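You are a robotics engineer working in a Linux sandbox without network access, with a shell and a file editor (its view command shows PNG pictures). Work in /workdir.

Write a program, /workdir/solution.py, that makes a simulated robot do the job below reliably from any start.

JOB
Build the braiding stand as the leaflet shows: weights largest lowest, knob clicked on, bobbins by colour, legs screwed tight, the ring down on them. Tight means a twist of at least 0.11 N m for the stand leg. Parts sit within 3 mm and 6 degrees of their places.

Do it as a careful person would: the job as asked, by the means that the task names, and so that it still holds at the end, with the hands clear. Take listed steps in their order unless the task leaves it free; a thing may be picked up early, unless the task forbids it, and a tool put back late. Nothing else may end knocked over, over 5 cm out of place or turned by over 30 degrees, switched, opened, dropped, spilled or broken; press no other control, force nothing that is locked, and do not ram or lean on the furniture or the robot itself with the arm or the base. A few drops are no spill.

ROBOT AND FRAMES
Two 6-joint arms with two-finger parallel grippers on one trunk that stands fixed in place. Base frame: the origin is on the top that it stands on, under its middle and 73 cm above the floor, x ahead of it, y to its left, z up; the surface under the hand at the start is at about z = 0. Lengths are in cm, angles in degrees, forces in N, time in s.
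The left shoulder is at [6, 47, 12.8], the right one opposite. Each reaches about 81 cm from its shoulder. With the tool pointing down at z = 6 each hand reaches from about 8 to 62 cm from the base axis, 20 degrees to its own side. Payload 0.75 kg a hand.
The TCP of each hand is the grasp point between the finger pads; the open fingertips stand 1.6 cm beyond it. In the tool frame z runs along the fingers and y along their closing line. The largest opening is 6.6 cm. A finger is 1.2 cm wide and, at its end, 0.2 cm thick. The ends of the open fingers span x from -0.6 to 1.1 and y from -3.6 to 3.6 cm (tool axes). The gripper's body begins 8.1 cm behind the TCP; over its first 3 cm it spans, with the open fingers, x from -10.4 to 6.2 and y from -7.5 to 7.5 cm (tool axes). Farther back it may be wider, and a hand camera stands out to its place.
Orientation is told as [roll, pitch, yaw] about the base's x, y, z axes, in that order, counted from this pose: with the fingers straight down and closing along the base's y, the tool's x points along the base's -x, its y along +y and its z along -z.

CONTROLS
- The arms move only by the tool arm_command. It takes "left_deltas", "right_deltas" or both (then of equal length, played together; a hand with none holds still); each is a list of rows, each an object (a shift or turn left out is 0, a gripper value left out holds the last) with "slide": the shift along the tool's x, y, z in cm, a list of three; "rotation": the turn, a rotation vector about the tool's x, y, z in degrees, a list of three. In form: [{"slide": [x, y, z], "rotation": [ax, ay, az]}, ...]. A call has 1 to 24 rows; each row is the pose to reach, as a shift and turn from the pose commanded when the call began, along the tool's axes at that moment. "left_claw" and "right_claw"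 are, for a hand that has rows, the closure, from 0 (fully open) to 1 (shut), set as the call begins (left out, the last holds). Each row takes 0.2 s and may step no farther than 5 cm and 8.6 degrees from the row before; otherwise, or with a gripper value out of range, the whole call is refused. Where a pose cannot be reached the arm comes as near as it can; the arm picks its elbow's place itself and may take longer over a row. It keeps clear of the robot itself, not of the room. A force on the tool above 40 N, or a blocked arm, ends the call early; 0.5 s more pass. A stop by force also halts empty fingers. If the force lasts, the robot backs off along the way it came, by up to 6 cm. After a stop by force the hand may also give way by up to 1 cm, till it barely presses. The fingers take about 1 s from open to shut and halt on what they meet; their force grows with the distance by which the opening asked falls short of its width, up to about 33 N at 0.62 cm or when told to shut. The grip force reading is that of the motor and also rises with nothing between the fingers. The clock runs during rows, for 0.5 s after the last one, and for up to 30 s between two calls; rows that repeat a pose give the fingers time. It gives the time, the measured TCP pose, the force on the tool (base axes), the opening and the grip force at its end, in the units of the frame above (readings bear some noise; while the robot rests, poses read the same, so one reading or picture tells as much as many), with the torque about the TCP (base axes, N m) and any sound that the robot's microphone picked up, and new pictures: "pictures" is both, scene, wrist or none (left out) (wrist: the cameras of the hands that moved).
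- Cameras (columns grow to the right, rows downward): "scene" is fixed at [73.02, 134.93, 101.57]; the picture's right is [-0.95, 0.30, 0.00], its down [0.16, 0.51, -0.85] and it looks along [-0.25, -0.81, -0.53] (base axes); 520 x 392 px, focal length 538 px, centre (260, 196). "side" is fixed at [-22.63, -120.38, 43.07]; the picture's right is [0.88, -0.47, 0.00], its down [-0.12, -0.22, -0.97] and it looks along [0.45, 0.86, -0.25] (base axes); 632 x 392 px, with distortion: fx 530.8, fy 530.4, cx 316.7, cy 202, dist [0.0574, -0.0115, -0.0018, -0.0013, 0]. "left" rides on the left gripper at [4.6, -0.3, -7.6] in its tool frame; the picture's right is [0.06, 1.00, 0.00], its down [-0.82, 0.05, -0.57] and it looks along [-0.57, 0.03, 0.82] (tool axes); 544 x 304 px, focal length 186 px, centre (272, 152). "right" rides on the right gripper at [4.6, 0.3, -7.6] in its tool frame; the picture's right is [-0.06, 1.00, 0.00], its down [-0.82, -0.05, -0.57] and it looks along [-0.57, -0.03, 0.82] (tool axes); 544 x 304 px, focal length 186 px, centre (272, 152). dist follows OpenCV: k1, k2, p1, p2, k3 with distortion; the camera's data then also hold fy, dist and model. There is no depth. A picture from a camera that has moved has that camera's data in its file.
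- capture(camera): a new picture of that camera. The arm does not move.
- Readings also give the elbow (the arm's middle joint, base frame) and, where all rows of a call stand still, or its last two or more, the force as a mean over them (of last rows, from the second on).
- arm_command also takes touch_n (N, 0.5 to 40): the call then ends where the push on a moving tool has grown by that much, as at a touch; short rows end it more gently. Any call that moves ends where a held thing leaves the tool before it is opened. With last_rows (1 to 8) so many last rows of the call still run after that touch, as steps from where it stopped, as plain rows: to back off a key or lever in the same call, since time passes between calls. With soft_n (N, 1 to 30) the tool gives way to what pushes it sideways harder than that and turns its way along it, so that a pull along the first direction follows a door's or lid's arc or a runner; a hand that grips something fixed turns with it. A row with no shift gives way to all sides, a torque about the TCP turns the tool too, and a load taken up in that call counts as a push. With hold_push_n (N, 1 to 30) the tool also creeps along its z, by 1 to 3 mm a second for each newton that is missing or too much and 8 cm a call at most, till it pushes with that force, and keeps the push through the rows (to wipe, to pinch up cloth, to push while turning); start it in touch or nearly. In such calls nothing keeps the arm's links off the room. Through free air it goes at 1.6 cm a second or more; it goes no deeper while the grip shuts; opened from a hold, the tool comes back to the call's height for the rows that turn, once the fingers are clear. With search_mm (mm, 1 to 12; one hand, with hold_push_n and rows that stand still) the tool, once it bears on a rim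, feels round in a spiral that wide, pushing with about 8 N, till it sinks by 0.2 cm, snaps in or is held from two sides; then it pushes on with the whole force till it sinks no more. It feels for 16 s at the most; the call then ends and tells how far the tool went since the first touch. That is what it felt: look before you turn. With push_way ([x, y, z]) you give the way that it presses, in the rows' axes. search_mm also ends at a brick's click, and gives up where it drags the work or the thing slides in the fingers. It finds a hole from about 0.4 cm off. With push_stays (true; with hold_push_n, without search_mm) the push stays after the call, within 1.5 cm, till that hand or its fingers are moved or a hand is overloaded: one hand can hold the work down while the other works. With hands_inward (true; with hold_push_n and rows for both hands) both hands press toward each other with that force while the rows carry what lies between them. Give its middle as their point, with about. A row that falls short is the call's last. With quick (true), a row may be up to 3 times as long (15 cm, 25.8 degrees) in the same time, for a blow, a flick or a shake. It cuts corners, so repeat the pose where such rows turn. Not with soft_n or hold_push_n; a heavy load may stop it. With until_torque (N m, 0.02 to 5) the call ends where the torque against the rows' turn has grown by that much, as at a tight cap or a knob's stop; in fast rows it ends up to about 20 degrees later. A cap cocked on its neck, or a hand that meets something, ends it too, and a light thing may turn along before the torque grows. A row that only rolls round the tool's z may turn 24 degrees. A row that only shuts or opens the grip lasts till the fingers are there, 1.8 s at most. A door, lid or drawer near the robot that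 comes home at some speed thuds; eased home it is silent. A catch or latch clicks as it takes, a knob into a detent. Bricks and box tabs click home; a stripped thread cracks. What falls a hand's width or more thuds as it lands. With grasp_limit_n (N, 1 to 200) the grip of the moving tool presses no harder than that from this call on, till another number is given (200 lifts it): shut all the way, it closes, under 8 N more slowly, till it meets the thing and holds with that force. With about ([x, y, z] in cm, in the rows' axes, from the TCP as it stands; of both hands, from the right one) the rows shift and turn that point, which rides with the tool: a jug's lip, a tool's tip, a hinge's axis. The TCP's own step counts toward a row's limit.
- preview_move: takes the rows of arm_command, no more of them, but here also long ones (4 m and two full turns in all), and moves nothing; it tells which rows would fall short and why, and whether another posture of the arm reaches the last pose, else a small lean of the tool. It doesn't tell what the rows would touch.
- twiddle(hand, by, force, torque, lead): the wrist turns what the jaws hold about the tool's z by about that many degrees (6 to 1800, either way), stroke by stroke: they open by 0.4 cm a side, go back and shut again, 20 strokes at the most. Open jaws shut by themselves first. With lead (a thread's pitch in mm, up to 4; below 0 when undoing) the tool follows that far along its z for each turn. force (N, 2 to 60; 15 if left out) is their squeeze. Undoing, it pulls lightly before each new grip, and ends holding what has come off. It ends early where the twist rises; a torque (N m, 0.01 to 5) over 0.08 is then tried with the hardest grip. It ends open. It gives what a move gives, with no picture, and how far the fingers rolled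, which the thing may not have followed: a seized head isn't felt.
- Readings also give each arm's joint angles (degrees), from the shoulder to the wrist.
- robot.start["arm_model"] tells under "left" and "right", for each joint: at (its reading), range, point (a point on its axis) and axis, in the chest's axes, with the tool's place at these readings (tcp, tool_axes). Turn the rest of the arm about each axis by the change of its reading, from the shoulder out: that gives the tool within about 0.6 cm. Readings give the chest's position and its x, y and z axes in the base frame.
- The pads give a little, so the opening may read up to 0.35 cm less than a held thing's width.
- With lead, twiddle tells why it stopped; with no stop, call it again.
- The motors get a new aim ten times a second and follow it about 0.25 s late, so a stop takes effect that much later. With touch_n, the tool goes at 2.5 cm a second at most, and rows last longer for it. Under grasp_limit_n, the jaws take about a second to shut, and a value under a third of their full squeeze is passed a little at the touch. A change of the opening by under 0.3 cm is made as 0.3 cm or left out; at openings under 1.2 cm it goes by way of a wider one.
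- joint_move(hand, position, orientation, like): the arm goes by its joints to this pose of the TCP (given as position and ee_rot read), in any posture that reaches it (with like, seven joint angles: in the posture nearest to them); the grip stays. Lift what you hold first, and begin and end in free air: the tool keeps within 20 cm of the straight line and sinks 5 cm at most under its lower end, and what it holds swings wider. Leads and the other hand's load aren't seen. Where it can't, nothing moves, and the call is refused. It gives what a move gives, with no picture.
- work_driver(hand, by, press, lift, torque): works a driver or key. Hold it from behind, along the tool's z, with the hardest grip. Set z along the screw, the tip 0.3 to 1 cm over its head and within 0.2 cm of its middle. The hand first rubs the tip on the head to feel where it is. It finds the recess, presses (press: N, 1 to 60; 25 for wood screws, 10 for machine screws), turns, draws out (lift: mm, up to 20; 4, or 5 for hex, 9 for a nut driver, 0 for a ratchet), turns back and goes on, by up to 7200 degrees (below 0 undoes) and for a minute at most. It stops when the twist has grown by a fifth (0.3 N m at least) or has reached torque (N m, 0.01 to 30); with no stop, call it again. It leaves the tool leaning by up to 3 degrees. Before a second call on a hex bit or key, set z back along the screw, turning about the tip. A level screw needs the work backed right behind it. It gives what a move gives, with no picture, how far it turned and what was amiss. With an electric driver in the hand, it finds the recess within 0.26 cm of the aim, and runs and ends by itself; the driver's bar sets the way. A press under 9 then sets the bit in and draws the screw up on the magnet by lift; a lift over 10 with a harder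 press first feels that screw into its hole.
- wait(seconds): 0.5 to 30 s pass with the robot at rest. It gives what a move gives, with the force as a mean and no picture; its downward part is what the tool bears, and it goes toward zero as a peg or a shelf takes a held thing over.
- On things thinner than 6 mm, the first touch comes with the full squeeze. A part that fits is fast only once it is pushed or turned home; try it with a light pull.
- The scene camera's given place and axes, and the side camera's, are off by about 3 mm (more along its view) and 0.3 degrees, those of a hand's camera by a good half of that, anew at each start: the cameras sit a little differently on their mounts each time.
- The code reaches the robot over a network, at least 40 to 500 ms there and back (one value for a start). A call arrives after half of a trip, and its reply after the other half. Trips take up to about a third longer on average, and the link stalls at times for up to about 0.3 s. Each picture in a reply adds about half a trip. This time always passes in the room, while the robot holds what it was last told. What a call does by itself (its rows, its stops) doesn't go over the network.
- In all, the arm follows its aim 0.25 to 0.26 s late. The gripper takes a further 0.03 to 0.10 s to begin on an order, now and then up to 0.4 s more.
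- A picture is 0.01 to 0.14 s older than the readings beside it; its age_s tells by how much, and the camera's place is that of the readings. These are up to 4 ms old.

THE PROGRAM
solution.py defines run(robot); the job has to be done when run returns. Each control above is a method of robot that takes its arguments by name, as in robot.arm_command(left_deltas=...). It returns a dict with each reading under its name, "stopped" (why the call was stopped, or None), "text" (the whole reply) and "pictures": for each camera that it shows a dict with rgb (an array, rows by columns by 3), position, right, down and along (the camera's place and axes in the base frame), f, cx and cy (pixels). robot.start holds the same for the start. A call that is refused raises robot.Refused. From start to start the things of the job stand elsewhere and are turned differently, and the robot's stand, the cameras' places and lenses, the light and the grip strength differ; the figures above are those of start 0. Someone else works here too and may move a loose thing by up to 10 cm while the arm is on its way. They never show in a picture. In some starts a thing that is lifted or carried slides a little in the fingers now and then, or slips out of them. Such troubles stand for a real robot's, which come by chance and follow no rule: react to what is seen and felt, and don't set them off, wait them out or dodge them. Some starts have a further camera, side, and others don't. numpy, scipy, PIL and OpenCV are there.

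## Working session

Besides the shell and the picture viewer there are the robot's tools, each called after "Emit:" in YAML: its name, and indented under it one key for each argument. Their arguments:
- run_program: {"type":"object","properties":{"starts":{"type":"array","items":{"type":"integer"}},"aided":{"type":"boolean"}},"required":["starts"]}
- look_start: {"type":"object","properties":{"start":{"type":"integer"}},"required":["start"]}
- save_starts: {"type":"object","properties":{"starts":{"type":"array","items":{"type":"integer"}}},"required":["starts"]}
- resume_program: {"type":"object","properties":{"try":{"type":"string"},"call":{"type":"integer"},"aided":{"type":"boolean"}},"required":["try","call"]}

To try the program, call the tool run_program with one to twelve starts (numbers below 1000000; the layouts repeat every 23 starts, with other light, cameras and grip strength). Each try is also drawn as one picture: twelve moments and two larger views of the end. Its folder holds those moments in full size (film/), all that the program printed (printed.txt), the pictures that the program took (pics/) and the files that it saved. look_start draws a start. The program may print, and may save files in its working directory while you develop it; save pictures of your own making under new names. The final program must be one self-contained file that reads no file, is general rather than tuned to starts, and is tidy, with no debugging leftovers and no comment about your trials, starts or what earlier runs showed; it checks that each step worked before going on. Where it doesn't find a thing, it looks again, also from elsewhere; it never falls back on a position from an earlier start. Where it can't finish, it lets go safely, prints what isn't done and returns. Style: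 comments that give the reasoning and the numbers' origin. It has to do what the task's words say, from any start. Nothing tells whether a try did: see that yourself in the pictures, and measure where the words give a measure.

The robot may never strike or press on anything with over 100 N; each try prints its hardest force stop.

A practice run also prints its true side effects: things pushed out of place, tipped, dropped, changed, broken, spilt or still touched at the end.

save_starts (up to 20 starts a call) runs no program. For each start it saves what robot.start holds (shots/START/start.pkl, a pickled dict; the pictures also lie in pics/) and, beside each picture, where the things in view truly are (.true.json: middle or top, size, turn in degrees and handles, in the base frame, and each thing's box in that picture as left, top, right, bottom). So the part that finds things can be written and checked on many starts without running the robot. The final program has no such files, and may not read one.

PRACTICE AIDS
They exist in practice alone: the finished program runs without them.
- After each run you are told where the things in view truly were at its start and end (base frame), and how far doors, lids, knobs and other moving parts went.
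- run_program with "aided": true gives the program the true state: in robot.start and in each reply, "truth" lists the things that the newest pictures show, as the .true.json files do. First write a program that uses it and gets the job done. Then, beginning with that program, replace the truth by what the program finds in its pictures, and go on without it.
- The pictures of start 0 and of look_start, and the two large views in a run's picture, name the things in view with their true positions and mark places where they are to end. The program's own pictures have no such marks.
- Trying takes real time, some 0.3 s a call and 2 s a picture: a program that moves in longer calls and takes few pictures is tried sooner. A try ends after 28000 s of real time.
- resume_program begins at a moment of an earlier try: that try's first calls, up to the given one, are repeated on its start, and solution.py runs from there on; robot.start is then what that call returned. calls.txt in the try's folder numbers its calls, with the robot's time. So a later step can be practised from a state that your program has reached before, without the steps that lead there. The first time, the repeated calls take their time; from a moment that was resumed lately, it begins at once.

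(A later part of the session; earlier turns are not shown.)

```bash
cd /workdir && sed -n 520,960p solution.py
```

```text
        """A mask of the pixels that show bare table."""
        tints = cv2.GaussianBlur(self.log, (0, 0), 1) - self.table
        return (tints @ GREYER < .06) & (abs(tints @ WARMER) < .13)

    def is_bare(self, place):
        """Whether bare table shows all around a place that is in sight."""
        column, row = self.pixels(carry(inverse(self.camera), place)).round().astype(int)
        return self.bare[row - 2:row + 3, column - 2:column + 3].all()

    def outline(self, frame, corners, gap):
        """Points `gap` pixels apart on a convex solid's outline, and the outward normals there."""
        corners = in_front(frame, corners)
        seen = carry(frame, corners)
        if len(corners) < 3:
            return np.zeros((0, 3)), np.zeros((0, 2))
        pixels = self.pixels(seen)
        a = cv2.convexHull(pixels.astype(np.float32), returnPoints=False)[:, 0]
        b = np.roll(a, -1)
        sides = pixels[b] - pixels[a]
        lengths = norm(sides, axis=1) + 1e-9
        ends = np.r_[0, np.cumsum(lengths)]
        along = np.arange(gap / 2, ends[-1], gap)
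        k = np.searchsorted(ends, along) - 1
        t = (along - ends[k]) / lengths[k]
        t = t * seen[a[k], 2] / (t * seen[a[k], 2] + (1 - t) * seen[b[k], 2])   # undo perspective
        points = corners[a[k]] + (corners[b[k]] - corners[a[k]]) * t[:, None]
        return points, np.c_[sides[k, 1], -sides[k, 0]] / lengths[k, None]

    def edges(self, pixels, normals, colours, reach):
        """Offset along each normal of the best colour step within reach, and that step's size."""
        offsets = np.arange(-reach - 3, reach + 3.01, .5)
        line = pixels[:, None] + normals[:, None] * offsets[None, :, None]
        aside = .8 * np.c_[-normals[:, 1], normals[:, 0]][:, None]
        # A lens blurs light, not its logarithm: only in linear light does an edge stay in its place.
        light = np.exp(GAMMA * (self.sample(line + aside) + self.sample(line - aside)) / 2)
        profile = light / light.mean(1, keepdims=True) / GAMMA
        taps = np.arange(-6, 7) * .5
        kernel = -taps * np.exp(-(taps / .9) ** 2 / 2)
        step = cv2.filter2D(profile, -1, kernel[None] / kernel[kernel > 0].sum())[:, 5:-5]
        step = np.where(colours.any(1)[:, None], (step * colours[:, None]).sum(2), norm(step, axis=2))
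        offsets = offsets[6:-6]
        left, mid, right = step[:, :-2], step[:, 1:-1], step[:, 2:]
        score = np.where((mid > left) & (mid >= right), mid * np.exp(-.7 * (offsets / reach) ** 2), 0)
        best = np.arange(len(pixels)), score.argmax(1)
        a, b, c = left[best], mid[best], right[best]
        peak = offsets[best[1]] + (.25 * (a - c) / np.minimum(a - 2 * b + c, -1e-6)).clip(-.5, .5)
        return peak, np.where(score[best] > 0, b, 0)

    def visible(self, frame, pieces, hidden):
        """The pieces' outline points that are in sight, their normals, and the piece of each."""
        hidden, found = hidden.copy(), []
        for k in sorted(range(len(pieces)), key=lambda k: (-pieces[k].layer, norm(carry(frame, pieces[k].middle)))):
            piece, ray = pieces[k], carry(frame, pieces[k].middle)
            turned_away = piece.facing and piece.facing * frame[:3, 2] @ ray > -.25 * norm(ray)
            if piece.colour is not None and not turned_away:
                points, normals = self.outline(frame, piece.corners, 2.)
                keep = self.shows(self.pixels(carry(frame, points)), hidden)
                found.append((points[keep], normals[keep], np.full(keep.sum(), k)))
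            if piece.layer == 0:
                self.paint(hidden, carry(frame, piece.corners), 2)
        return (np.concatenate(column) for column in zip(*found))

    @cached_property
    def creases(self):
        """For each of eight directions, from 0 to 1, how plainly an edge crosses it at each pixel."""
        right, down = (cv2.Sobel(self.log, -1, *order) / 8 for order in ((1, 0), (0, 1)))
        slopes = np.array([norm(right * x + down * y, axis=2) for x, y, _ in map(heading, np.arange(8) * 22.5)])
        return ramp(slopes - np.roll(slopes, 4, axis=0), 0, .15) * (self.hidden == 0)

    def sweep(self, frame, pieces, reach):
        """Slides a model from a frame in the room across the picture by up to `reach` cm.

        Gives the best score, and the frame that has it.
        """
        frame = inverse(self.camera) @ frame
        points, normals, _ = self.visible(frame, pieces, self.hidden)
        scale = self.focal / max(frame[2, 3], 5)
        steps = np.arange(-int(reach * scale), reach * scale, dtype=int)
        shifts = np.stack(np.meshgrid(steps, steps), -1).reshape(-1, 1, 2)
        at = (self.pixels(carry(frame, points)).round().astype(int) + shifts).clip(0, np.array(self.hidden.shape[::-1]) - 1)
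        ways = np.round(bearing(normals.T) / 22.5).astype(int) % 8
        scores = (self.creases[ways, at[..., 1], at[..., 0]] - .3).sum(1)
        return scores.max(), self.camera @ pose((*shifts[scores.argmax(), 0] / scale, 0)) @ frame

    def match(self, frame, pieces, reach, hidden):
        """Pairs the pieces' visible outline points with edges of the picture."""
        points, normals, which = self.visible(frame, pieces, hidden)
        pixels = self.pixels(carry(frame, points))
        if not len(points):
            return points, normals, pixels, which, np.zeros(0)
        colours = np.array([np.zeros(3) if p.colour is None else p.colour for p in pieces])
        offsets, steps = self.edges(pixels, normals, colours[which], reach)
        trust = np.array([p.trust for p in pieces])[which]
        trust[steps < np.array([p.least for p in pieces])[which]] = 0
        return points, normals, pixels + normals * offsets[:, None], which, trust

    def fit(self, pieces, guess, spread, reaches, hidden=None, start=None):
        """Moves a model, from a guess in the camera's frame, till its outlines lie on edges.

        `spread` is the guess's covariance; `reaches` are the search distances in pixels, round by
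        round. Neighbouring edge points share their errors, so each counts as good to only 0.8 px.
        """
        hidden = self.hidden if hidden is None else hidden
        prior, frame = np.linalg.inv(spread), guess if start is None else start
        for reach in reaches:
            points, normals, targets, which, trust = self.match(frame, pieces, reach, hidden)
            scale = max(.8, reach * .3)
            for _ in range(3):
                seen = carry(frame, points)
                miss = ((targets - self.pixels(seen)) * normals).sum(1)
                depth = seen[:, 2:]
                slope = self.focal / depth * np.c_[normals, -(normals * seen[:, :2]).sum(1) / depth[:, 0]]
                rows = np.c_[slope, np.radians(np.cross(seen - frame[:3, 3], slope))]
                weight = trust / (1 + (miss / scale) ** 2) ** 2 / scale ** 2
                information = rows.T @ (rows * weight[:, None]) + prior
                pull = rows.T @ (miss * weight) - prior @ difference(frame, guess)
                frame = displaced(frame, np.linalg.solve(information, pull))
        return Fit(frame, np.linalg.inv(information), which, (trust > 0) & (abs(miss) < 1.2))

    def fit_placed(self, pieces, guess, spread, reaches, aside=(0, 0, 0)):
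        """Like `fit`, but all in the room's frame; the search starts `aside` of the guess."""
        camera = self.camera
        back, axes = inverse(camera), np.kron(np.eye(2), camera[:3, :3])
        fit = self.fit(pieces, back @ guess, axes.T @ spread @ axes, reaches, start=back @ pose(aside) @ guess)
        return Fit(camera @ fit.frame, axes @ fit.spread @ axes.T, fit.which, fit.good)

    def hide(self, kind, frame, margin):
        """Leaves a part's pixels out of all later fits."""
        self.paint(self.hidden, carry(inverse(self.camera) @ frame, kind.points), margin)


class Fit:
    """A model's pose, that pose's covariance, and how well the picture bears it out."""

    def __init__(self, frame, spread, which, good):
        self.frame, self.spread, self.which, self.good = frame, spread, which, good
        self.count = int(good.sum())

    def share(self, pieces=None):
        """The part of the (chosen) pieces' visible outline that lies on an edge."""
        good = self.good if pieces is None else self.good[np.isin(self.which, pieces)]
        return good.sum() / (len(good) + 4)

    def merit(self):
        """Ranks unlike models: a plain one that fits a part of a thing explains fewer of its edges."""
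        return self.count * self.share() ** 2


def spread_of(shift, tilt, axes=np.eye(3)):
    """Covariance of a pose whose errors along and about the given axes have these sizes."""
    root = np.zeros((6, 6))
    root[:3, :3], root[3:, 3:] = axes * shift, axes * tilt
    return root @ root.T


# ---------------------------------------------------------------- the base as a calibration target

# Sizes of the kit, measured in the hand cameras' pictures. The base's frame has its origin on the
# table under the rod, and the red triangle on its -y side.
BOARD, BOARD_TOP = 11.5, 2.2
ROD_TOP, PIN_TOP, STUD_TOP = 8.2, 4.4, 3.6
STUDS = np.array([[4, -4], [4, 4], [-4, 4], [-4, -4]], float)
PINS = np.array([rot_z(90 * k)[:2, :2] @ at for k in range(4) for at in ([3.1, -9.21], [9.21, -3.1])])
PIN_COLOURS = ['yellow', 'blue', 'green', 'red'] * 2    # the leaflet, anticlockwise from the triangle


def peg(radius, top, at, bottom=BOARD_TOP):
    return lathe([(radius, bottom), (radius, top - .1), (radius - .1, top)], (*at, 0), 16)


def base_pieces(seated=()):
    """The base's outlines; the parts that are seated on it, as (kind, place), hide some of them."""
    def covered(at):
        return max([place[2] + kind.height for kind, place in seated
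                    if norm(place[:2] - at) < 1 and kind is not RING], default=BOARD_TOP)

    board = np.vstack([box((-r, r), (-r, r), zs)
                       for r, zs in ((BOARD - .2, (0, BOARD_TOP)), (BOARD, (.2, BOARD_TOP - .2)))])
    pegs = ([(.39, ROD_TOP, (0, 0), -.5 * WARMER - .6 * BRIGHT)]
            + [(.25, PIN_TOP, at, .6 * WARMER - .5 * BRIGHT) for at in PINS]
            + [(.37, STUD_TOP, at, -WARMER) for at in STUDS])
    return ([Piece(board, WOODEN, .06, trust=.5, layer=-1)]
            + [Piece(lathe([(kind.radius + .1, 0), (kind.radius + .1, kind.height)], place))
               for kind, place in seated]
            + [Piece(peg(radius, top, at, covered(at)), colour)
               for radius, top, at, colour in pegs if covered(at) < top - .5])


class Calibration:
    """A Kalman filter for both arms' reading errors and the base's place, fed by views of the base.

    The state holds the 15 errors of each arm (6 joint offsets, 3 sags, 6 for the camera's mount),
    then x, y and yaw of the base.
    """

    ARM_DOUBT = np.r_[[2.5] * 6, [.7] * 3, [.2] * 3, [.2] * 3]      # as the robot's data sheet has it
    ARM_DRIFT = np.r_[[.01] * 6, np.zeros(9)]
    VIEW_NOISE = np.diag(np.r_[[.03] * 3, [.08] * 3] ** 2)          # what the error model leaves over

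    def __init__(self, arms):
        self.slots = {arm: slice(15 * k, 15 * k + 15) for k, arm in enumerate(arms)}
        self.state = np.zeros(33)
        self.spread = np.diag(np.r_[self.ARM_DOUBT, self.ARM_DOUBT, 1, 1, 1] ** 2)
        for arm, slot in self.slots.items():
            arm.errors = self.state[slot]       # a view into the state, so the arms stay up to date

    @property
    def base(self):
        return self.base_pose(self.state)

    @staticmethod
    def base_pose(state):
        return pose((state[30], state[31], 0), rot_z(state[32]))

    def set_base(self, place, doubt):
        """Starts afresh from a rough (x, y, yaw) that is good to about `doubt` cm."""
        self.state[30:] = place
        self.spread[30:], self.spread[:, 30:] = 0, 0
        self.spread[30:, 30:] = np.diag([doubt, doubt, 3 * doubt]) ** 2

    def loosen(self, doubt):
        """The base stands loose: a touch may have shifted it by about this much."""
        self.spread[30:, 30:] += np.diag([doubt, doubt, 4 * doubt]) ** 2

    def seen_from(self, view, state):
        errors = state[self.slots[view.arm]]
        return inverse(view.arm.tool(view.q, errors) @ view.arm.lens(errors)) @ self.base_pose(state)

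    def slopes(self, function):
        """A pose that depends on the state, and its derivative by the state."""
        now = function(self.state)
        return now, np.array([difference(function(self.state + step), now) / .01
                              for step in .01 * np.eye(33)]).T

    def observe(self, view, pieces, hidden=None, start=None):
        """Fits the base in a view and learns from it; tells whether the picture agrees."""
        guess, slopes = self.slopes(lambda state: self.seen_from(view, state))
        expected = slopes @ self.spread @ slopes.T + self.VIEW_NOISE
        # Search as far as the base's corners can be off. Thin pegs only help once the board is near.
        doubt = np.sqrt(np.trace(expected[:3, :3])) + .2 * np.sqrt(np.trace(expected[3:, 3:]))
        reach = 2 * doubt * view.focal / norm(guess[:3, 3])
        rough = [r for r in (20, 14, 10) if r < 1.5 * reach]
        if rough:
            board = pieces[:1] + [piece for piece in pieces if piece.colour is None]
            start = view.fit(board, guess, expected, rough, hidden, start).frame
        fit = view.fit(pieces, guess, expected, (6, 4, 3, 2, 2), hidden, start)
        if fit.count < 60 or fit.share() < .55:
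            # From right above, the board's rim blurs into its shadow; then the pegs have to vouch for it.
            return fit.share(range(1, len(pieces))) > .5 and norm(difference(fit.frame, guess)[:3]) < .3
        gain = self.spread @ slopes.T @ np.linalg.inv(expected)
        change = gain @ difference(fit.frame, guess)
        self.state += change
        self.spread += gain @ (fit.spread - expected) @ gain.T
        # Linearising over a large correction is off by some 5 % of it; that much is left open.
        drift = np.r_[self.ARM_DRIFT, self.ARM_DRIFT, .005, .005, .01]
        self.spread = (self.spread + self.spread.T) / 2 + np.diag((.05 * change) ** 2 + drift ** 2)
        return True


# ---------------------------------------------------------------- the loose parts

class Kind:
    """A sort of part: its looks and the ways to hold it. Its origin is the middle of its underside."""

    def __init__(self, name, radius, height, pieces, grasps, width=None, in_hand=None):
        self.name, self.radius, self.height, self.pieces = name, radius, height, pieces
        self.in_hand = in_hand or pieces        # its looks between the fingers, over the board
        self.plain = [piece for piece in pieces if not piece.fine]      # what shows from afar
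        self.grasps = grasps                    # poses of the tool in the part's frame
        self.width = width or 2 * radius        # between the fingers
        self.opening = min(OPEN, self.width + 1.6)
        levels = np.linspace(0, height, 2 + int(height / 3))
        self.points = lathe([(radius, z) for z in levels], sides=8 + int(3 * radius))

    def middle(self, frame):
        return carry(frame, self.height / 2 * UP)

    def resting(self, place, axes):
        """The frame with these axes in which the part rests on a level top, its middle over a place."""
        rise = self.height / 2 * abs(axes[2, 2]) + self.radius * norm(axes[:2, 2])
        return pose(place + rise * UP - self.height / 2 * axes[:, 2], axes)

    def settled(self, frame):
        """A fitted frame with its y axis made level, and upright or on its side if it nearly is."""
        tilt = tilt_of(frame)
        if abs(wrap(tilt, 90)) < 7:
            tilt = 90 * round(tilt / 90)
        axes = rot_z(bearing(frame[:, 2 if tilt % 180 else 0])) @ rot_y(tilt)
        return pose(self.middle(frame) - self.height / 2 * axes[:, 2], axes)

    def ends(self, frame):
        """The frames that tell this pose: a lying weight or bobbin may be stood on either end."""
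        if self in (KNOB, LEG) or tilt_of(frame) < 70:
            return [frame]
        return [frame, frame @ pose(self.height * UP, rot_y(180) @ rot_z(180))]

    def alike(self, frame, other):
        """Of all frames that tell this pose, the nearest to another."""
        frame = max(self.ends(frame), key=lambda end: end[:, 2] @ other[:, 2])
        twist = bearing(frame[:3, :3].T @ other[:3, 0])
        return frame @ pose(axes=rot_z(twist - wrap(twist, 90) if self is RING else twist))

    def side_grasps(self, tilt):
        """Grasps for a part that has toppled; the tips pass its axis, but stay 0.35 cm above the table.

        The hand leans so as to turn it up as far as it can. Where there is no room beside a short
        part, a grasp by its ends at least serves to lay it somewhere else.
        """
        depth = max(0, TIP + .35 - self.radius)
        grasps = [grasp(tilt - lean, .55 * self.height, depth)
                  for lean in ((38,) if self is LEG else (13, 20, 28)) if tilt - lean > STEEP]
        if abs(tilt - 90) < 15 and abs(self.height - self.width) < .3:
            grasps.append(pose(self.height / 2 * UP, turn((90, 0, 0))) @ grasp(0, 0, depth))
        return grasps


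def by_its_ends(hold):
    return abs(hold[2, 1]) > .7


def grasp(lean, height, depth, aside=0.):
    """The tool's pose that pinches a part at this height, `depth` beyond the TCP."""
    axes = tool_axes(0, lean)
    return pose((0, aside, height) - depth * axes[:, 2], axes)


# Leaning the hand, with the part upright, adds up to 9 cm of reach; leaning it back clears the arm's own foot.
# Beyond STEEP the camera no longer sees a peg under the part, but the hand can fetch it out of a corner.
LEANS, STEEP = (0, 8, 15, 22, 28, -20, 36, 44), 30


def low_grasps(height, depth, aside=0., leans=LEANS):
    """Grasps near the table; they rise with the lean so that the tips' corners stay 0.25 cm up."""
    return [grasp(lean, height + .006 * abs(lean), depth, aside) for lean in leans]


def disc(radius, bottom, top, bevel=.06, sides=40):
    return lathe([(radius - bevel, bottom), (radius, bottom + bevel), (radius, top - bevel),
                  (radius - bevel, top)], sides=sides)


def mark(radius, height, colour, least, at=(0, 0), trust=1., fine=False):
    return Piece(lathe([(radius, height)], (*at, 0)), colour, least, trust, 1, fine, 1 if height else -1)


def weight(name, diameter):
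    pieces = [Piece(disc(diameter / 2, 0, 1.2), ANY, .1), mark(diameter / 2 - .04, 1.2, ANY, .1, trust=.3),
              mark(.475, 1.2, -BRIGHT, .1)]
    return Kind(name + ' weight', diameter / 2, 1.2, pieces, low_grasps(.8, 1.1))


def bobbin(name, label):
    """Two wooden flanges with thread between them, and a round label of the thread's colour on top."""
    pieces = [Piece(disc(1.7, 2.8, 3.6), ANY, .1),
              Piece(disc(1.56, .9, 2.8, .01), label - .5 * BRIGHT, .1, fine=True),
              Piece(disc(1.7, 0, .7), WOODEN, .05, trust=.3), mark(1.66, 3.6, ANY, .1, trust=.3),
              mark(1.467, 3.6, label, .1, fine=True), mark(.635, 3.6, -label, .1, fine=True),
              mark(.37, 3.6, -BRIGHT, .15)]
    in_hand = pieces[:2] + [Piece(pieces[2].corners, ANY)] + pieces[3:]     # there wood lies before wood
    return Kind(name + ' bobbin', 1.7, 3.6, pieces, [grasp(lean, 3., 0) for lean in LEANS], in_hand=in_hand)


WEIGHTS = [weight('largest', 4.8), weight('large', 4.1), weight('small', 3.4), weight('smallest', 2.7)]
KNOB = Kind('knob', 1.1, 2.2, [Piece(lathe([(1.1, 0), (1.1, 1.6), (.95, 2), (.6, 2.2)]), 2 * GREYER - BRIGHT),
                               mark(.42, 0, -BRIGHT, .1)], low_grasps(1.1, .9))
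BOBBINS = {colour: bobbin(colour, label) for colour, label in
           dict(yellow=WARMER, red=REDDER, green=-REDDER, blue=-WARMER).items()}

RACK_TOP, LEG_SHOULDER = 1.4, 13.
LEG_BODY = disc(1.1, 0, LEG_SHOULDER, .03)
LEG_HEAD = [Piece(lathe([(.58, LEG_SHOULDER), (.58, 14.2), (.4, 14.5)]), ANY),
            Piece(lathe([(1.08, LEG_SHOULDER)]), ANY, trust=.3), mark(.4, 14.5, ANY, .08)]
# The more the hand leans the lower it holds a leg, or else the foot would leave the picture.
# Shade helps to tell a leg from the rack and its neighbours; over the board its own shadow would mislead.
LEG = Kind('leg', 1.1, 14.5, [Piece(LEG_BODY, REDDER - .3 * BRIGHT)] + LEG_HEAD,
           [grasp(lean, 11 - lean / 16, 0) for lean in (0, 8, 15, 20, 24)],
           in_hand=[Piece(LEG_BODY, REDDER)] + LEG_HEAD)

# The ring is too wide for the fingers: they take it by its wall, one of them in the bore.
RING_RIM, RING_BORE = 8.05, 2.5
RING_HOLES = [2, 3, 4, 5]       # among its pieces
RING = Kind('ring', RING_RIM, 1.6,
            [Piece(disc(RING_RIM, 0, 1.6, sides=96), WOODEN, .04, layer=-1), mark(RING_BORE, 1.6, ANY, .06)]
            + [mark(.65, 1.6, -BRIGHT, .1, at, 2.) for at in STUDS],
            [tool for side in (-1, 1) for tool in low_grasps(.9, 1., side * (RING_RIM + RING_BORE) / 2, LEANS[:4])],
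            RING_RIM - RING_BORE)

KIT = WEIGHTS + [KNOB] + [kind for kind in BOBBINS.values() for _ in range(2)] + [LEG] * 4 + [RING]     # in order

# ---------------------------------------------------------------- finding things from afar

LABEL = lathe([(1.05, 0)], sides=16)     # around a part's hole; there lie both label and brass


def ramp(values, low, high):
    return np.clip((values - low) / (high - low), 0, 1)


def blurred(values, sigma):
    return cv2.GaussianBlur(values.astype(np.float32), (0, 0), sigma)


def clearance(places, cylinders):
    """The distance from each place to the nearest of the cylinders (x, y, radius, ...)."""
    return (cdist(places[:, :2], cylinders[:, :2]) - cylinders[:, 2]).min(1, initial=np.inf)


def peaks(score, least, apart):
    """Indices of the local maxima above a bound, the highest first."""
    top = cv2.dilate(score.astype(np.float32), np.ones((2 * apart + 1,) * 2, np.uint8))
    found = np.argwhere((score.astype(np.float32) >= top) & (score > least))
    return sorted(map(tuple, found), key=lambda at: -score[at])


def match_wood(views, height, shape, yaws, avoid=None):
    """Place and yaw at which a flat wooden shape best explains the views, and the share explained.

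    shape(x, y) is 1 on the wood and negative where bare table has to show around it.
    """
    places = grid(height)
    votes, count = np.zeros(places.shape[:2]), np.zeros(places.shape[:2])
    for view in views:
        tints, seen = view.tints(places)
        votes += seen * (2 * ramp(tints @ WOODEN, .03, .13) - 1)
        count += seen
    wood = (votes / np.maximum(count, 1)).astype(np.float32)
    if avoid is not None:
        wood[norm(places[..., :2] - avoid[:2], axis=2) < BOARD] = -1
    patch, best = grid(0, (-20, 20.1), (-20, 20.1)), (-np.inf,)
    for yaw in yaws:
        x, y, _ = np.moveaxis(patch @ rot_z(yaw), 2, 0)
        template = shape(x, y).astype(np.float32)
        score = cv2.filter2D(wood, -1, template, borderType=cv2.BORDER_CONSTANT) / abs(template).sum()
        at = np.unravel_index(score.argmax(), score.shape)
        best = max(best, (score[at], *places[at][:2], yaw))
    return np.array(best[1:]), best[0]


def board_shape(x, y):
    out = np.maximum(abs(x), abs(y)) - BOARD
    return (out < 0) - 1. * ((out > 0) & (out < 2.5))
```

```bash
cd /workdir && sed -n 960,1380p solution.py
```

```text
    return (out < 0) - 1. * ((out > 0) & (out < 2.5))


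def ring_shape(x, y):
    r = np.hypot(x, y)
    return ((r > RING_BORE) & (r < RING.radius)) - 2. * (r < RING_BORE) - 1. * ((r > RING.radius) & (r < 10))


def find_ring(views, base):
    """The ring's pose on the table, or None."""
    place, score = match_wood(views, RING.height, ring_shape, [0], base[:3, 3])
    if score < .35:
        return None
    found = []
    for view in views:
        for yaw in range(0, 90, 15):
            fit = view.fit_placed(RING.pieces, pose((*place[:2], 0), rot_z(yaw)),
                                  spread_of((.7, .7, .2), (.2, .2, 8)), (6, 4, 3, 2))
            found.append((fit.count * fit.share(RING_HOLES), fit.frame))
    worth, frame = max(found, key=lambda item: item[0])
    return frame if worth > 20 else None


def find_legs(views):
    """Places of upright legs: columns that look red-brown from foot to top in every near view."""
    votes = count = np.zeros(grid(0).shape[:2])
    for view in views:
        for height in (4, 7, 10, 13):
            tints, seen = view.tints(grid(height))
            seen &= norm(grid(0) - view.camera[:3, 3], axis=2) < 65
            votes, count = votes + seen * ramp(tints @ REDDER, .25, .35), count + seen
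    score = blurred(votes / (count + .5), 1.2)
    return [(grid(0)[at], score[at]) for at in peaks(score, .6, 6)]


def stands_free(view, kind, place):
    """The share of bare table on a line 0.6 cm outside the part's outline."""
    back = inverse(view.camera) @ pose(place)
    points, _ = view.outline(back, lathe([(kind.radius + .6, 0), (kind.radius + .6, kind.height)]), 2)
    pixels = view.pixels(carry(back, points))
    columns, rows = pixels[view.shows(pixels)].round().astype(int).T
    return view.bare[rows, columns].sum() / (len(rows) + 1)


def kinds_by_colour(view, points):
    """The kinds of weight or bobbin that the colour at these points allows."""
    tints = view.tints(points[None])[0][0]
    red, warm = tints @ REDDER, tints @ WARMER
    reddish = red > np.maximum(.3, .65 * warm)
    glare = (tints @ BRIGHT > .15) | (tints[:, 0] + view.table[0] > np.log(235))
    brassy = (warm > .25) | glare & (red > .02)
    for kinds, agree in (([BOBBINS['blue']], warm < -.15), ([BOBBINS['green']], (red < -.04) & (warm > -.05)),
                         ([BOBBINS['red']], reddish), (WEIGHTS + [BOBBINS['yellow']], brassy)):
        if agree.mean() > .8:
            return kinds
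    return []


def suspects(view):
    """(kind, place) pairs worth a fit: a small part has a hole in a coloured ring, or is dark."""
    step, level = .2, 2.4
    eye = view.camera[:3, 3]
    places = grid(level, step=step)
    tints, seen = view.tints(places)
    seen = (blurred(seen, .5 / step) > .97) & (norm(places - eye, axis=2) < 52)
    radius = norm(grid(0, (-1.4, 1.5), (-1.4, 1.5), step), axis=2)
    ring, core = (radius > .8) & (radius < 1.3), radius < .45
    contrast = cv2.filter2D(tints, -1, ring / ring.sum() - core / core.sum())
    holes = (peaks(np.hypot(contrast @ REDDER, contrast @ WARMER) * seen, .06, 2)
             + peaks(contrast @ BRIGHT * seen, .12, 2))
    plastic = tints @ KNOB.pieces[0].colour
    blobs = blurred(plastic, .8 / step) - blurred(plastic, 2 / step)
    found = [(at, kind, kind.height) for at in set(holes) for kind in kinds_by_colour(view, LABEL + places[at])]
    found += [(at, KNOB, KNOB.height / 2) for at in peaks(blobs * seen, .08, 6) if abs(tints[at] @ WARMER) < .2]
    for at, kind, height in found:
        place = (eye + (places[at] - eye) * (height - eye[2]) / (level - eye[2])) * [1, 1, 0]
        if stands_free(view, kind, place) > .5:
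            yield kind, place


def fit_standing(view, kind, place, step):
    """The best of nine fits of an upright part that start `step` apart around a place."""
    spread = spread_of((.7, .7, .15), (.2, .2, .01))
    reaches = [*np.arange(view.span(step, place + kind.height * UP), 1.9, -2.5), 2, 2]
    return max((view.fit_placed(kind.pieces, pose(place), spread, reaches, aside)
                for aside in box((0, -step, step), (0, -step, step), (0,))), key=Fit.share)


def worth_of(kind, fit):
    """From afar a bobbin's rings blur into each other, and even a true one shares only 0.7."""
    return min(.9, fit.share() + .2) if kind in BOBBINS.values() else fit.share()


def sightings(view):
    """(worth, kind, place) of what may be small parts in a view from afar; they may overlap."""
    for kind, place in suspects(view):
        fit = (fit_standing(view, kind, place, .4) if kind is KNOB
               else view.fit_placed(kind.plain, pose(place), spread_of((.3, .3, .15), (.2, .2, .01)), (2, 2)))
        if worth_of(kind, fit) > .55:
            yield worth_of(kind, fit) * stands_free(view, kind, place), kind, fit.frame[:3, 3]


def find_parts(views):
    """Merges the views' sightings; a part is the surer the more of the views in reach show it."""
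    groups = []
    for worth, kind, place in sorted((s for view in views for s in sightings(view)), key=lambda s: -s[0]):
        group = next((g for g in groups if g[0] is kind and norm((g[1] - place)[:2]) < .8), None)
        if group:
            group[2].append(worth)
        else:
            groups.append((kind, place, [worth]))
    found = []
    for kind, place, worths in groups:
        chances = sum(view.has_in_sight(place + kind.height * UP, kind.radius + .3) for view in views)
        found.append((np.mean(worths[:2]) * min(1, len(worths) / (chances + .5)) ** .25, kind, place))
    return sorted(found, key=lambda item: -item[0])


def find_room(places, green, seen):
    """Upright cylinders (x, y, radius, top) for the wall and the leaflet, from a map of the green table.

    Sunlit table is as pale as paper, so the leaflet is told by its shape: it is 40 cm wide and
    stands near the table's far end.
    """
    x, y = places[..., 0], places[..., 1]
    end = np.percentile(x[green], 99.9)
    template = -np.ones((9, 47), np.float32)        # its front edge in the middle, with table around it
    template[4:, 3:-3] = 1
    score = cv2.filter2D(np.float32(seen - 2. * green), -1, template, borderType=cv2.BORDER_CONSTANT)
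    front, middle = places.reshape(-1, 2)[np.where(abs(end - 20 - x) < 12, score, -np.inf).argmax()]
    # The leaflet leans back and rises by less than 1.6 cm for each cm.
    behind = (x - front + 1) * (abs(y - middle) < 22) * ((x + y) % 2 == 0)
    leaflet = np.dstack([places, np.ones(x.shape), np.minimum(1.6 * behind, 30)])[behind > 0]
    # The wall rises where the table ends, and its sill stands out by 5 cm.
    return np.vstack([leaflet, [(end + 4.5, along, 10, 60) for along in range(-70, 60, 4)]])


def find_clutter(views, known):
    """Cylinders for the room, and for all small strangers outside the known cylinders.

    A spot is free where a third of the near views see bare table on it.
    """
    places, seen, green, bare = grid(0, step=1.), 0, 0, 0
    for view in views:
        tints, in_view = view.tints(places)
        in_view &= norm(places - view.camera[:3, 3], axis=2) < 52
        plain, greenish = abs(tints @ WARMER) < .15, blurred(tints @ GREYER, .6) < .03
        sunlit = plain & (tints @ BRIGHT > .05) | ((tints + view.table).max(2) > np.log(240))
        seen, green = seen + in_view, green + (in_view & plain & greenish)
        bare += in_view & (plain & greenish | sunlit)
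    places = places[..., :2]
    room = find_room(places, green > seen / 3, seen > 0)
    solid = (seen > 0) & (bare <= seen / 3)
    solid[solid] = clearance(places[solid], np.vstack([known, room])) > 2
    solid = cv2.morphologyEx(np.uint8(solid), cv2.MORPH_OPEN, np.ones((2, 2), np.uint8)) > 0
    return room, np.reshape([(*at, 1, 11) for at in places[solid] if at.sum() % 2 == 0], (-1, 4))


# ---------------------------------------------------------------- finding what has fallen

def support(base, places):
    """The height of the table or the board under these places."""
    return BOARD_TOP * (abs(carry(inverse(base), places))[..., :2].max(-1) < BOARD)


def strays(views, base, known):
    """Places, clear of the known cylinders, where something small looks like neither table nor board."""
    places = grid(1.4, step=.3)
    votes = count = np.zeros(places.shape[:2])
    places[..., 2] += support(base, places)
    scales = np.c_[REDDER / .15, WARMER / .25, BRIGHT / .6]     # how much shade and grain change each
    for view in views:
        tints, seen = view.tints(places)
        seen &= norm(places - view.camera[:3, 3], axis=2) < 45
        board = tints[seen & (places[..., 2] > BOARD_TOP)]
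        odd = norm(tints @ scales, axis=2)
        if len(board) > 200:
            odd = np.minimum(odd, norm((tints - np.median(board, axis=0)) @ scales, axis=2))
        votes, count = votes + seen * ramp(odd, .6, 1.2), count + seen
    odd, found = votes / (count + .3), []
    odd[odd > 0] *= clearance(places[odd > 0], known) > .4
    for at in peaks(blurred(odd, 1.7) - blurred(odd, 12), .27, 3):
        if all(norm(places[at] - place) > 1.2 for place in found):
            found.append(places[at])
    return found


def fit_through(views, pieces, frame, spread):
    """Fits a model in one view after the other, each going on from what the earlier ones showed."""
    fits = []
    for view in views:
        fits.append(view.fit_placed(pieces, frame, spread, (view.span(.45, frame[:3, 3]), 3, 2, 2)))
        # Even when calibrated, two views disagree by about 0.15 cm.
        frame, spread = fits[-1].frame, fits[-1].spread + spread_of((.15, .15, .03), .1)
    return Fit(frame, spread, np.concatenate([fit.which for fit in fits]), np.concatenate([fit.good for fit in fits]))


def has_its_colour(view, kind, frame):
    """Whether the end or the side that faces the camera has this kind's colour."""
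    if kind is LEG and tilt_of(frame) > 20:
        tints, seen = view.tints(carry(frame, np.outer(np.arange(1, LEG_SHOULDER, .5), UP))[None])
        return (tints[seen] @ REDDER > .25).sum() > .75 * seen.sum()
    if kind in (KNOB, LEG, RING):
        return True
    eye = carry(inverse(frame), view.camera[:3, 3])
    side = lathe([(kind.radius - .1, kind.height * level) for level in (.4, .5, .6)])
    side = side[side[:, :2] @ eye[:2] > .7 * kind.radius * norm(eye[:2])]
    return kind in kinds_by_colour(view, carry(frame, LABEL + kind.height * UP if eye[2] > .6 * norm(eye) else side))


def fit_fallen(views, kind, place, base, propped, hints=()):
    """The best fit of a part that lies in any way on the table or the board at a place, or None.

    It rests on an end or on its side, unless something is near on which it may be `propped`.
    """
    place = np.r_[place[:2], support(base, place)]
    views = sorted((view for view in views if view.has_in_sight(place + UP, .5)),
                   key=lambda view: norm(view.camera[:3, 3] - place))[:3]
    if not views:
        return None
    frames, starts = list(hints), []
    for tilt in np.arange(0, 181 if kind is KNOB else 91, 22.5 if propped else 90):
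        count = 1 + int(max(17, 5 * kind.height) * heading(tilt)[1])    # so that its ends step by 0.6 cm
        frames += [kind.resting(place, rot_z(360 * k / count) @ rot_y(tilt)) for k in range(count)]
    for frame in frames:
        score, frame = views[0].sweep(frame, kind.pieces, max(1.8, .4 * kind.height))
        if has_its_colour(views[0], kind, frame):
            starts.append((score, frame))
    starts = [frame for _, frame in sorted(starts, key=lambda start: -start[0])]
    resting = [kind.resting((*kind.middle(frame)[:2], place[2]), frame[:3, :3])
               for frame in starts if abs(wrap(tilt_of(frame), 90)) < 1]
    views = views[:1] + views[::-1]
    fits = [(1, fit_through(views, kind.pieces, frame, spread_of((.5, .5, .12), (1.5, 1.5, 10))))
            for frame in resting[:7]]
    for frame in starts[:7] if propped else []:
        fit = fit_through(views, kind.pieces, frame, spread_of((.5, .5, 1), 12))
        points = carry(fit.frame, kind.points)
        if np.percentile(points[:, 2] - support(base, points), 8) > -.3:
            fits.append((.92, fit))     # with more freedom it has to fit better
    return max(fits, key=lambda item: item[0] * item[1].merit())[1] if fits else None


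# ---------------------------------------------------------------- keeping clear and in reach

# Obstacles are upright cylinders (x, y, radius, top). These are the robot's own post and the arms' feet,
# with the room that it keeps around them according to preview_move.
ROBOT = [(-1, 0, 6.5, 11), (-6, 0, 5, 99)] + [(5.8, y, r, top) for y in (-47, 47) for r, top in ((11, 8.8), (6.5, 18))]
FINGERTIPS = np.array([0, 0, TIP])
YAWS = np.arange(0, 360, 15)
BLOCKED = 22        # the cost at which the hand would begin to press on an obstacle; see `crowding`


def hand_points(width):
    """Points on the hand's outside in the tool's frame, from its data sheet and its own pictures."""
    finger = []
    for z in np.linspace(TIP, -7, 9):
        root = min(1, (TIP - z) / 5.9)
        finger.append(box(np.array([-1, 0, 1]) * (.6 + 2.2 * root), width / 2 + np.array([0, .2 + 2.4 * root]), (z,)))
    finger = np.vstack(finger)
    rail = box((-2.2, 2.2), np.linspace(-7.5, 7.5, 11), (-7.5,))
    camera = box((4.2, 6.2), (-1, 1), (-7.6,))
    housing = box((-11, -9, -7, -5), (-2.3, 0, 2.3), (-8.3, -12.5))
    return np.vstack([finger, finger * [1, -1, 1], rail, camera, housing, lathe([(3.5, -13), (3.5, -20)], sides=8)])


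def crowding(tool, points, obstacles):
    """A cost that begins 2 cm from an obstacle and grows steeply under 0.5 cm."""
    at = carry(tool, points)
    near = obstacles[(norm(obstacles[:, :2] - tool[:2, 3], axis=1) < obstacles[:, 2] + 20)
                     & (obstacles[:, 3] > at[:, 2].min() - 2)]
    gaps = np.maximum(cdist(at[:, :2], near[:, :2]) - near[:, 2], at[:, 2:] - near[:, 3]).min(0)
    return .5 * (np.maximum(2 - np.sort(gaps)[:3], 0) ** 2).sum() + 30 * max(.5 - gaps.min(initial=1), 0)


def strain(arm, tool):
    """A cost for postures that work badly: a stretched elbow or a straight wrist magnify all errors."""
    if arm.margin(tool) < 2:
        return np.inf
    q = arm.readings_for(tool)
    return (max(0, 55 - q[2]) / 12) ** 2 + (max(0, 30 - q[4]) / 10) ** 2 + (q[5] / 170) ** 2


def stance_costs(arm, kind, hold, frames, rise, obstacles):
    """For each frame, the cost of holding a part there and of hovering over it."""
    points, costs = hand_points(kind.opening), []
    for frame in frames:
        tool = frame @ hold
        cost = max(strain(arm, raised(tool, rise)), strain(arm, tool))
        if cost == np.inf or carry(tool, points[points[:, 2] < -5])[:, 2].min() < .8:   # its body on the table
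            costs.append(np.inf)
        else:       # best is an upright hand, with both fingertips at one height and the camera low
            costs.append(cost + crowding(tool, points, obstacles)
                         + ((180 - tilt_of(tool)) / 20) ** 2 + (tool[2, 1] / .14) ** 2 + 5 * max(0, tool[2, 0]))
    return np.array(costs)


def set_downs(kind, hold, target):
    """For each of YAWS, the frame in which a part so held is let go at an upright target.

    The hand can lean by 52 degrees before its camera nears the table. A part that was taken from its
    side is then still tipped by up to 25; it rights itself from up to 41.
    """
    tip = TOOL_DOWN @ hold[:3, :3].T if by_its_ends(hold) else turn(max(0, 180 - tilt_of(hold) - 52) * hold[:3, 1])
    return [kind.resting(target[:3, 3], target[:3, :3] @ rot_z(yaw) @ tip) for yaw in YAWS]


class Move:
    """A way to carry a part: the arm, the tool's pose in the part's frame, and that frame at both ends."""

    def __init__(self, cost=np.inf, arm=None, hold=None, source=None, target=None):
        self.cost, self.arm, self.hold, self.source, self.target = cost, arm, hold, source, target


def best_move(arms, kind, frame, target, rise, obstacles):
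    """The cheapest Move between two frames; `rise` is how far over the target the part must hover."""
    best = Move()
    # Round parts may be turned at will; the ring's holes only line up at each quarter turn.
    allowed = (YAWS[:, None] - YAWS) % 90 == 0 if kind is RING else True
    for arm, source in product(arms, kind.ends(frame)):
        sources = [source @ pose(axes=rot_z(yaw)) for yaw in YAWS]
        for hold in kind.grasps + kind.side_grasps(tilt_of(source)):
            if target[2, 3] > 0 and 180 - tilt_of(hold) > STEEP:
                continue
            # A part that is taken by its ends still has to be stood up by a further move.
            taking = stance_costs(arm, kind, hold, sources, 3, obstacles) + 14 * by_its_ends(hold)
            if taking.min() >= best.cost:
                continue
            targets = set_downs(kind, hold, target)
            costs = np.where(allowed, taking[:, None] + stance_costs(arm, kind, hold, targets, rise, obstacles), np.inf)
            i, k = np.unravel_index(costs.argmin(), costs.shape)
            if costs[i, k] < best.cost:
                spin = pose(axes=rot_z(YAWS[i]))
                best = Move(costs[i, k], arm, spin @ hold, source, targets[k] @ spin.T)
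    return best


def within_reach(arm, tool, pivot):
    """Tilts a pose toward the shoulder, about a point of the tool, till the arm can reach it."""
    foot = carry(tool, pivot)
    tilt = pose(foot, turn(-1.5 * np.cross(UP, heading(bearing(foot - arm.shoulder))))) @ pose(-foot)
    for _ in range(35):
        q = arm.readings_for(tool)
        if q[2] > 27 and q[4] < 118:
            break
        tool = tilt @ tool
    return tool


def plumb_line(arm, tool, heights):
    """Joint readings that hold the tool at these heights over a pose, as upright as reach allows."""
    pivot = arm.held[:3, 3] if arm.load else FINGERTIPS
    return [arm.readings_for(within_reach(arm, raised(tool, height), pivot)) for height in heights]


def find_route(arm, goal, obstacles, lift):
    """Joint readings that lead up by at least `lift`, across and down to a goal, clear of obstacles."""
    points = hand_points(arm.width)
    if arm.load:
        points = np.vstack([points, carry(arm.held, arm.load.points)])

    def cost(q):
        return crowding(arm.tool(q), points, obstacles) + 100 * ((q < arm.LOW - 3) | (q > arm.HIGH + 3)).any()

    def column(tool):
        stops = plumb_line(arm, tool, heights)
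        return stops, np.cumsum([cost(q) for q in stops]) + .1 * heights

    heights = np.arange(0, 25, 2.)
    (up, up_costs), (down, down_costs) = column(arm.tool()), column(goal)
    pairs = [(i, k) for i in (0, 1, 2, 3, 5, 7, 9, 12) for k in (0, 1, 2, 3, 5, 7, 9, 12) if heights[i] >= lift]
    least, route = np.inf, None
    for i, k in sorted(pairs, key=lambda pair: up_costs[pair[0]] + down_costs[pair[1]]):
        a, b = up[i], down[k]
        # Straight across in joint space, or with the waist turning first or last.
        for detour, bends in ((0, [a, b]), (1, [a, np.r_[b[0], a[1:]], b]), (1, [a, np.r_[a[0], b[1:]], b])):
            total = up_costs[i] + down_costs[k] + detour
            for first, second in zip(bends, bends[1:]):
                step = difference(arm.chain(second)[0], arm.chain(first)[0])
                count = 3 + int(norm(step[:3]) / 1.5 + abs(second - first)[5] / 10)
                for q in np.linspace(first, second, count)[1:-1]:
                    total += cost(q) if total < least else 0
            if total < least:
                least, route = total, up[1:i + 1] + bends[1:-1] + down[k::-1]
    return route


def gaze(arm, target, distance, yaw):
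    """A pose that shows a place in the middle of the strip which the fingers leave free."""
    for lean in range(0, 50, 5):
        axes = tool_axes(yaw, lean)
        tool = pose(target - distance * axes @ rot_y(-9) @ UP - axes @ arm.lens()[:3, 3], axes)
        if arm.margin(tool) > 5:
            return tool
    return None


# ---------------------------------------------------------------- what lies where

SURE = .66      # from afar, true parts are mostly worth more than this and false ones less


class Part:
    """A loose part that is thought to lie at a frame; `worth` is how sure that is."""

    def __init__(self, kind, frame, worth, views=()):
        self.kind, self.frame, self.worth = kind, frame, worth
        self.views = views      # that showed it fallen; a single one leaves its tilt and height in doubt
        heights = carry(frame, kind.points)[:, 2]
        self.place, self.top = np.r_[kind.middle(frame)[:2], heights.min()], heights.max()
        self.stands = tilt_of(frame) < 8 and (self.place[2] < .8 or kind is LEG)    # as it was laid out
        slant, half = norm(frame[:2, 2]), max(0, kind.height / 2 - kind.radius)
        self.cylinders = np.array([(*(self.place + along * frame[:3, 2])[:2], kind.radius * (1 + slant / 4), self.top)
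                                   for along in np.linspace(-half, half, 1 + int(2 * half * slant))])

    def overlaps(self, other):
        """Whether both cannot be true; what has fallen may well lie on or against something."""
        radii = self.kind.radius, other.kind.radius
        return norm((self.place - other.place)[:2]) < (sum(radii) - .3 if self.stands and other.stands else max(radii))

    def repeats(self, other):
        return self.kind is other.kind and self.overlaps(other)
```

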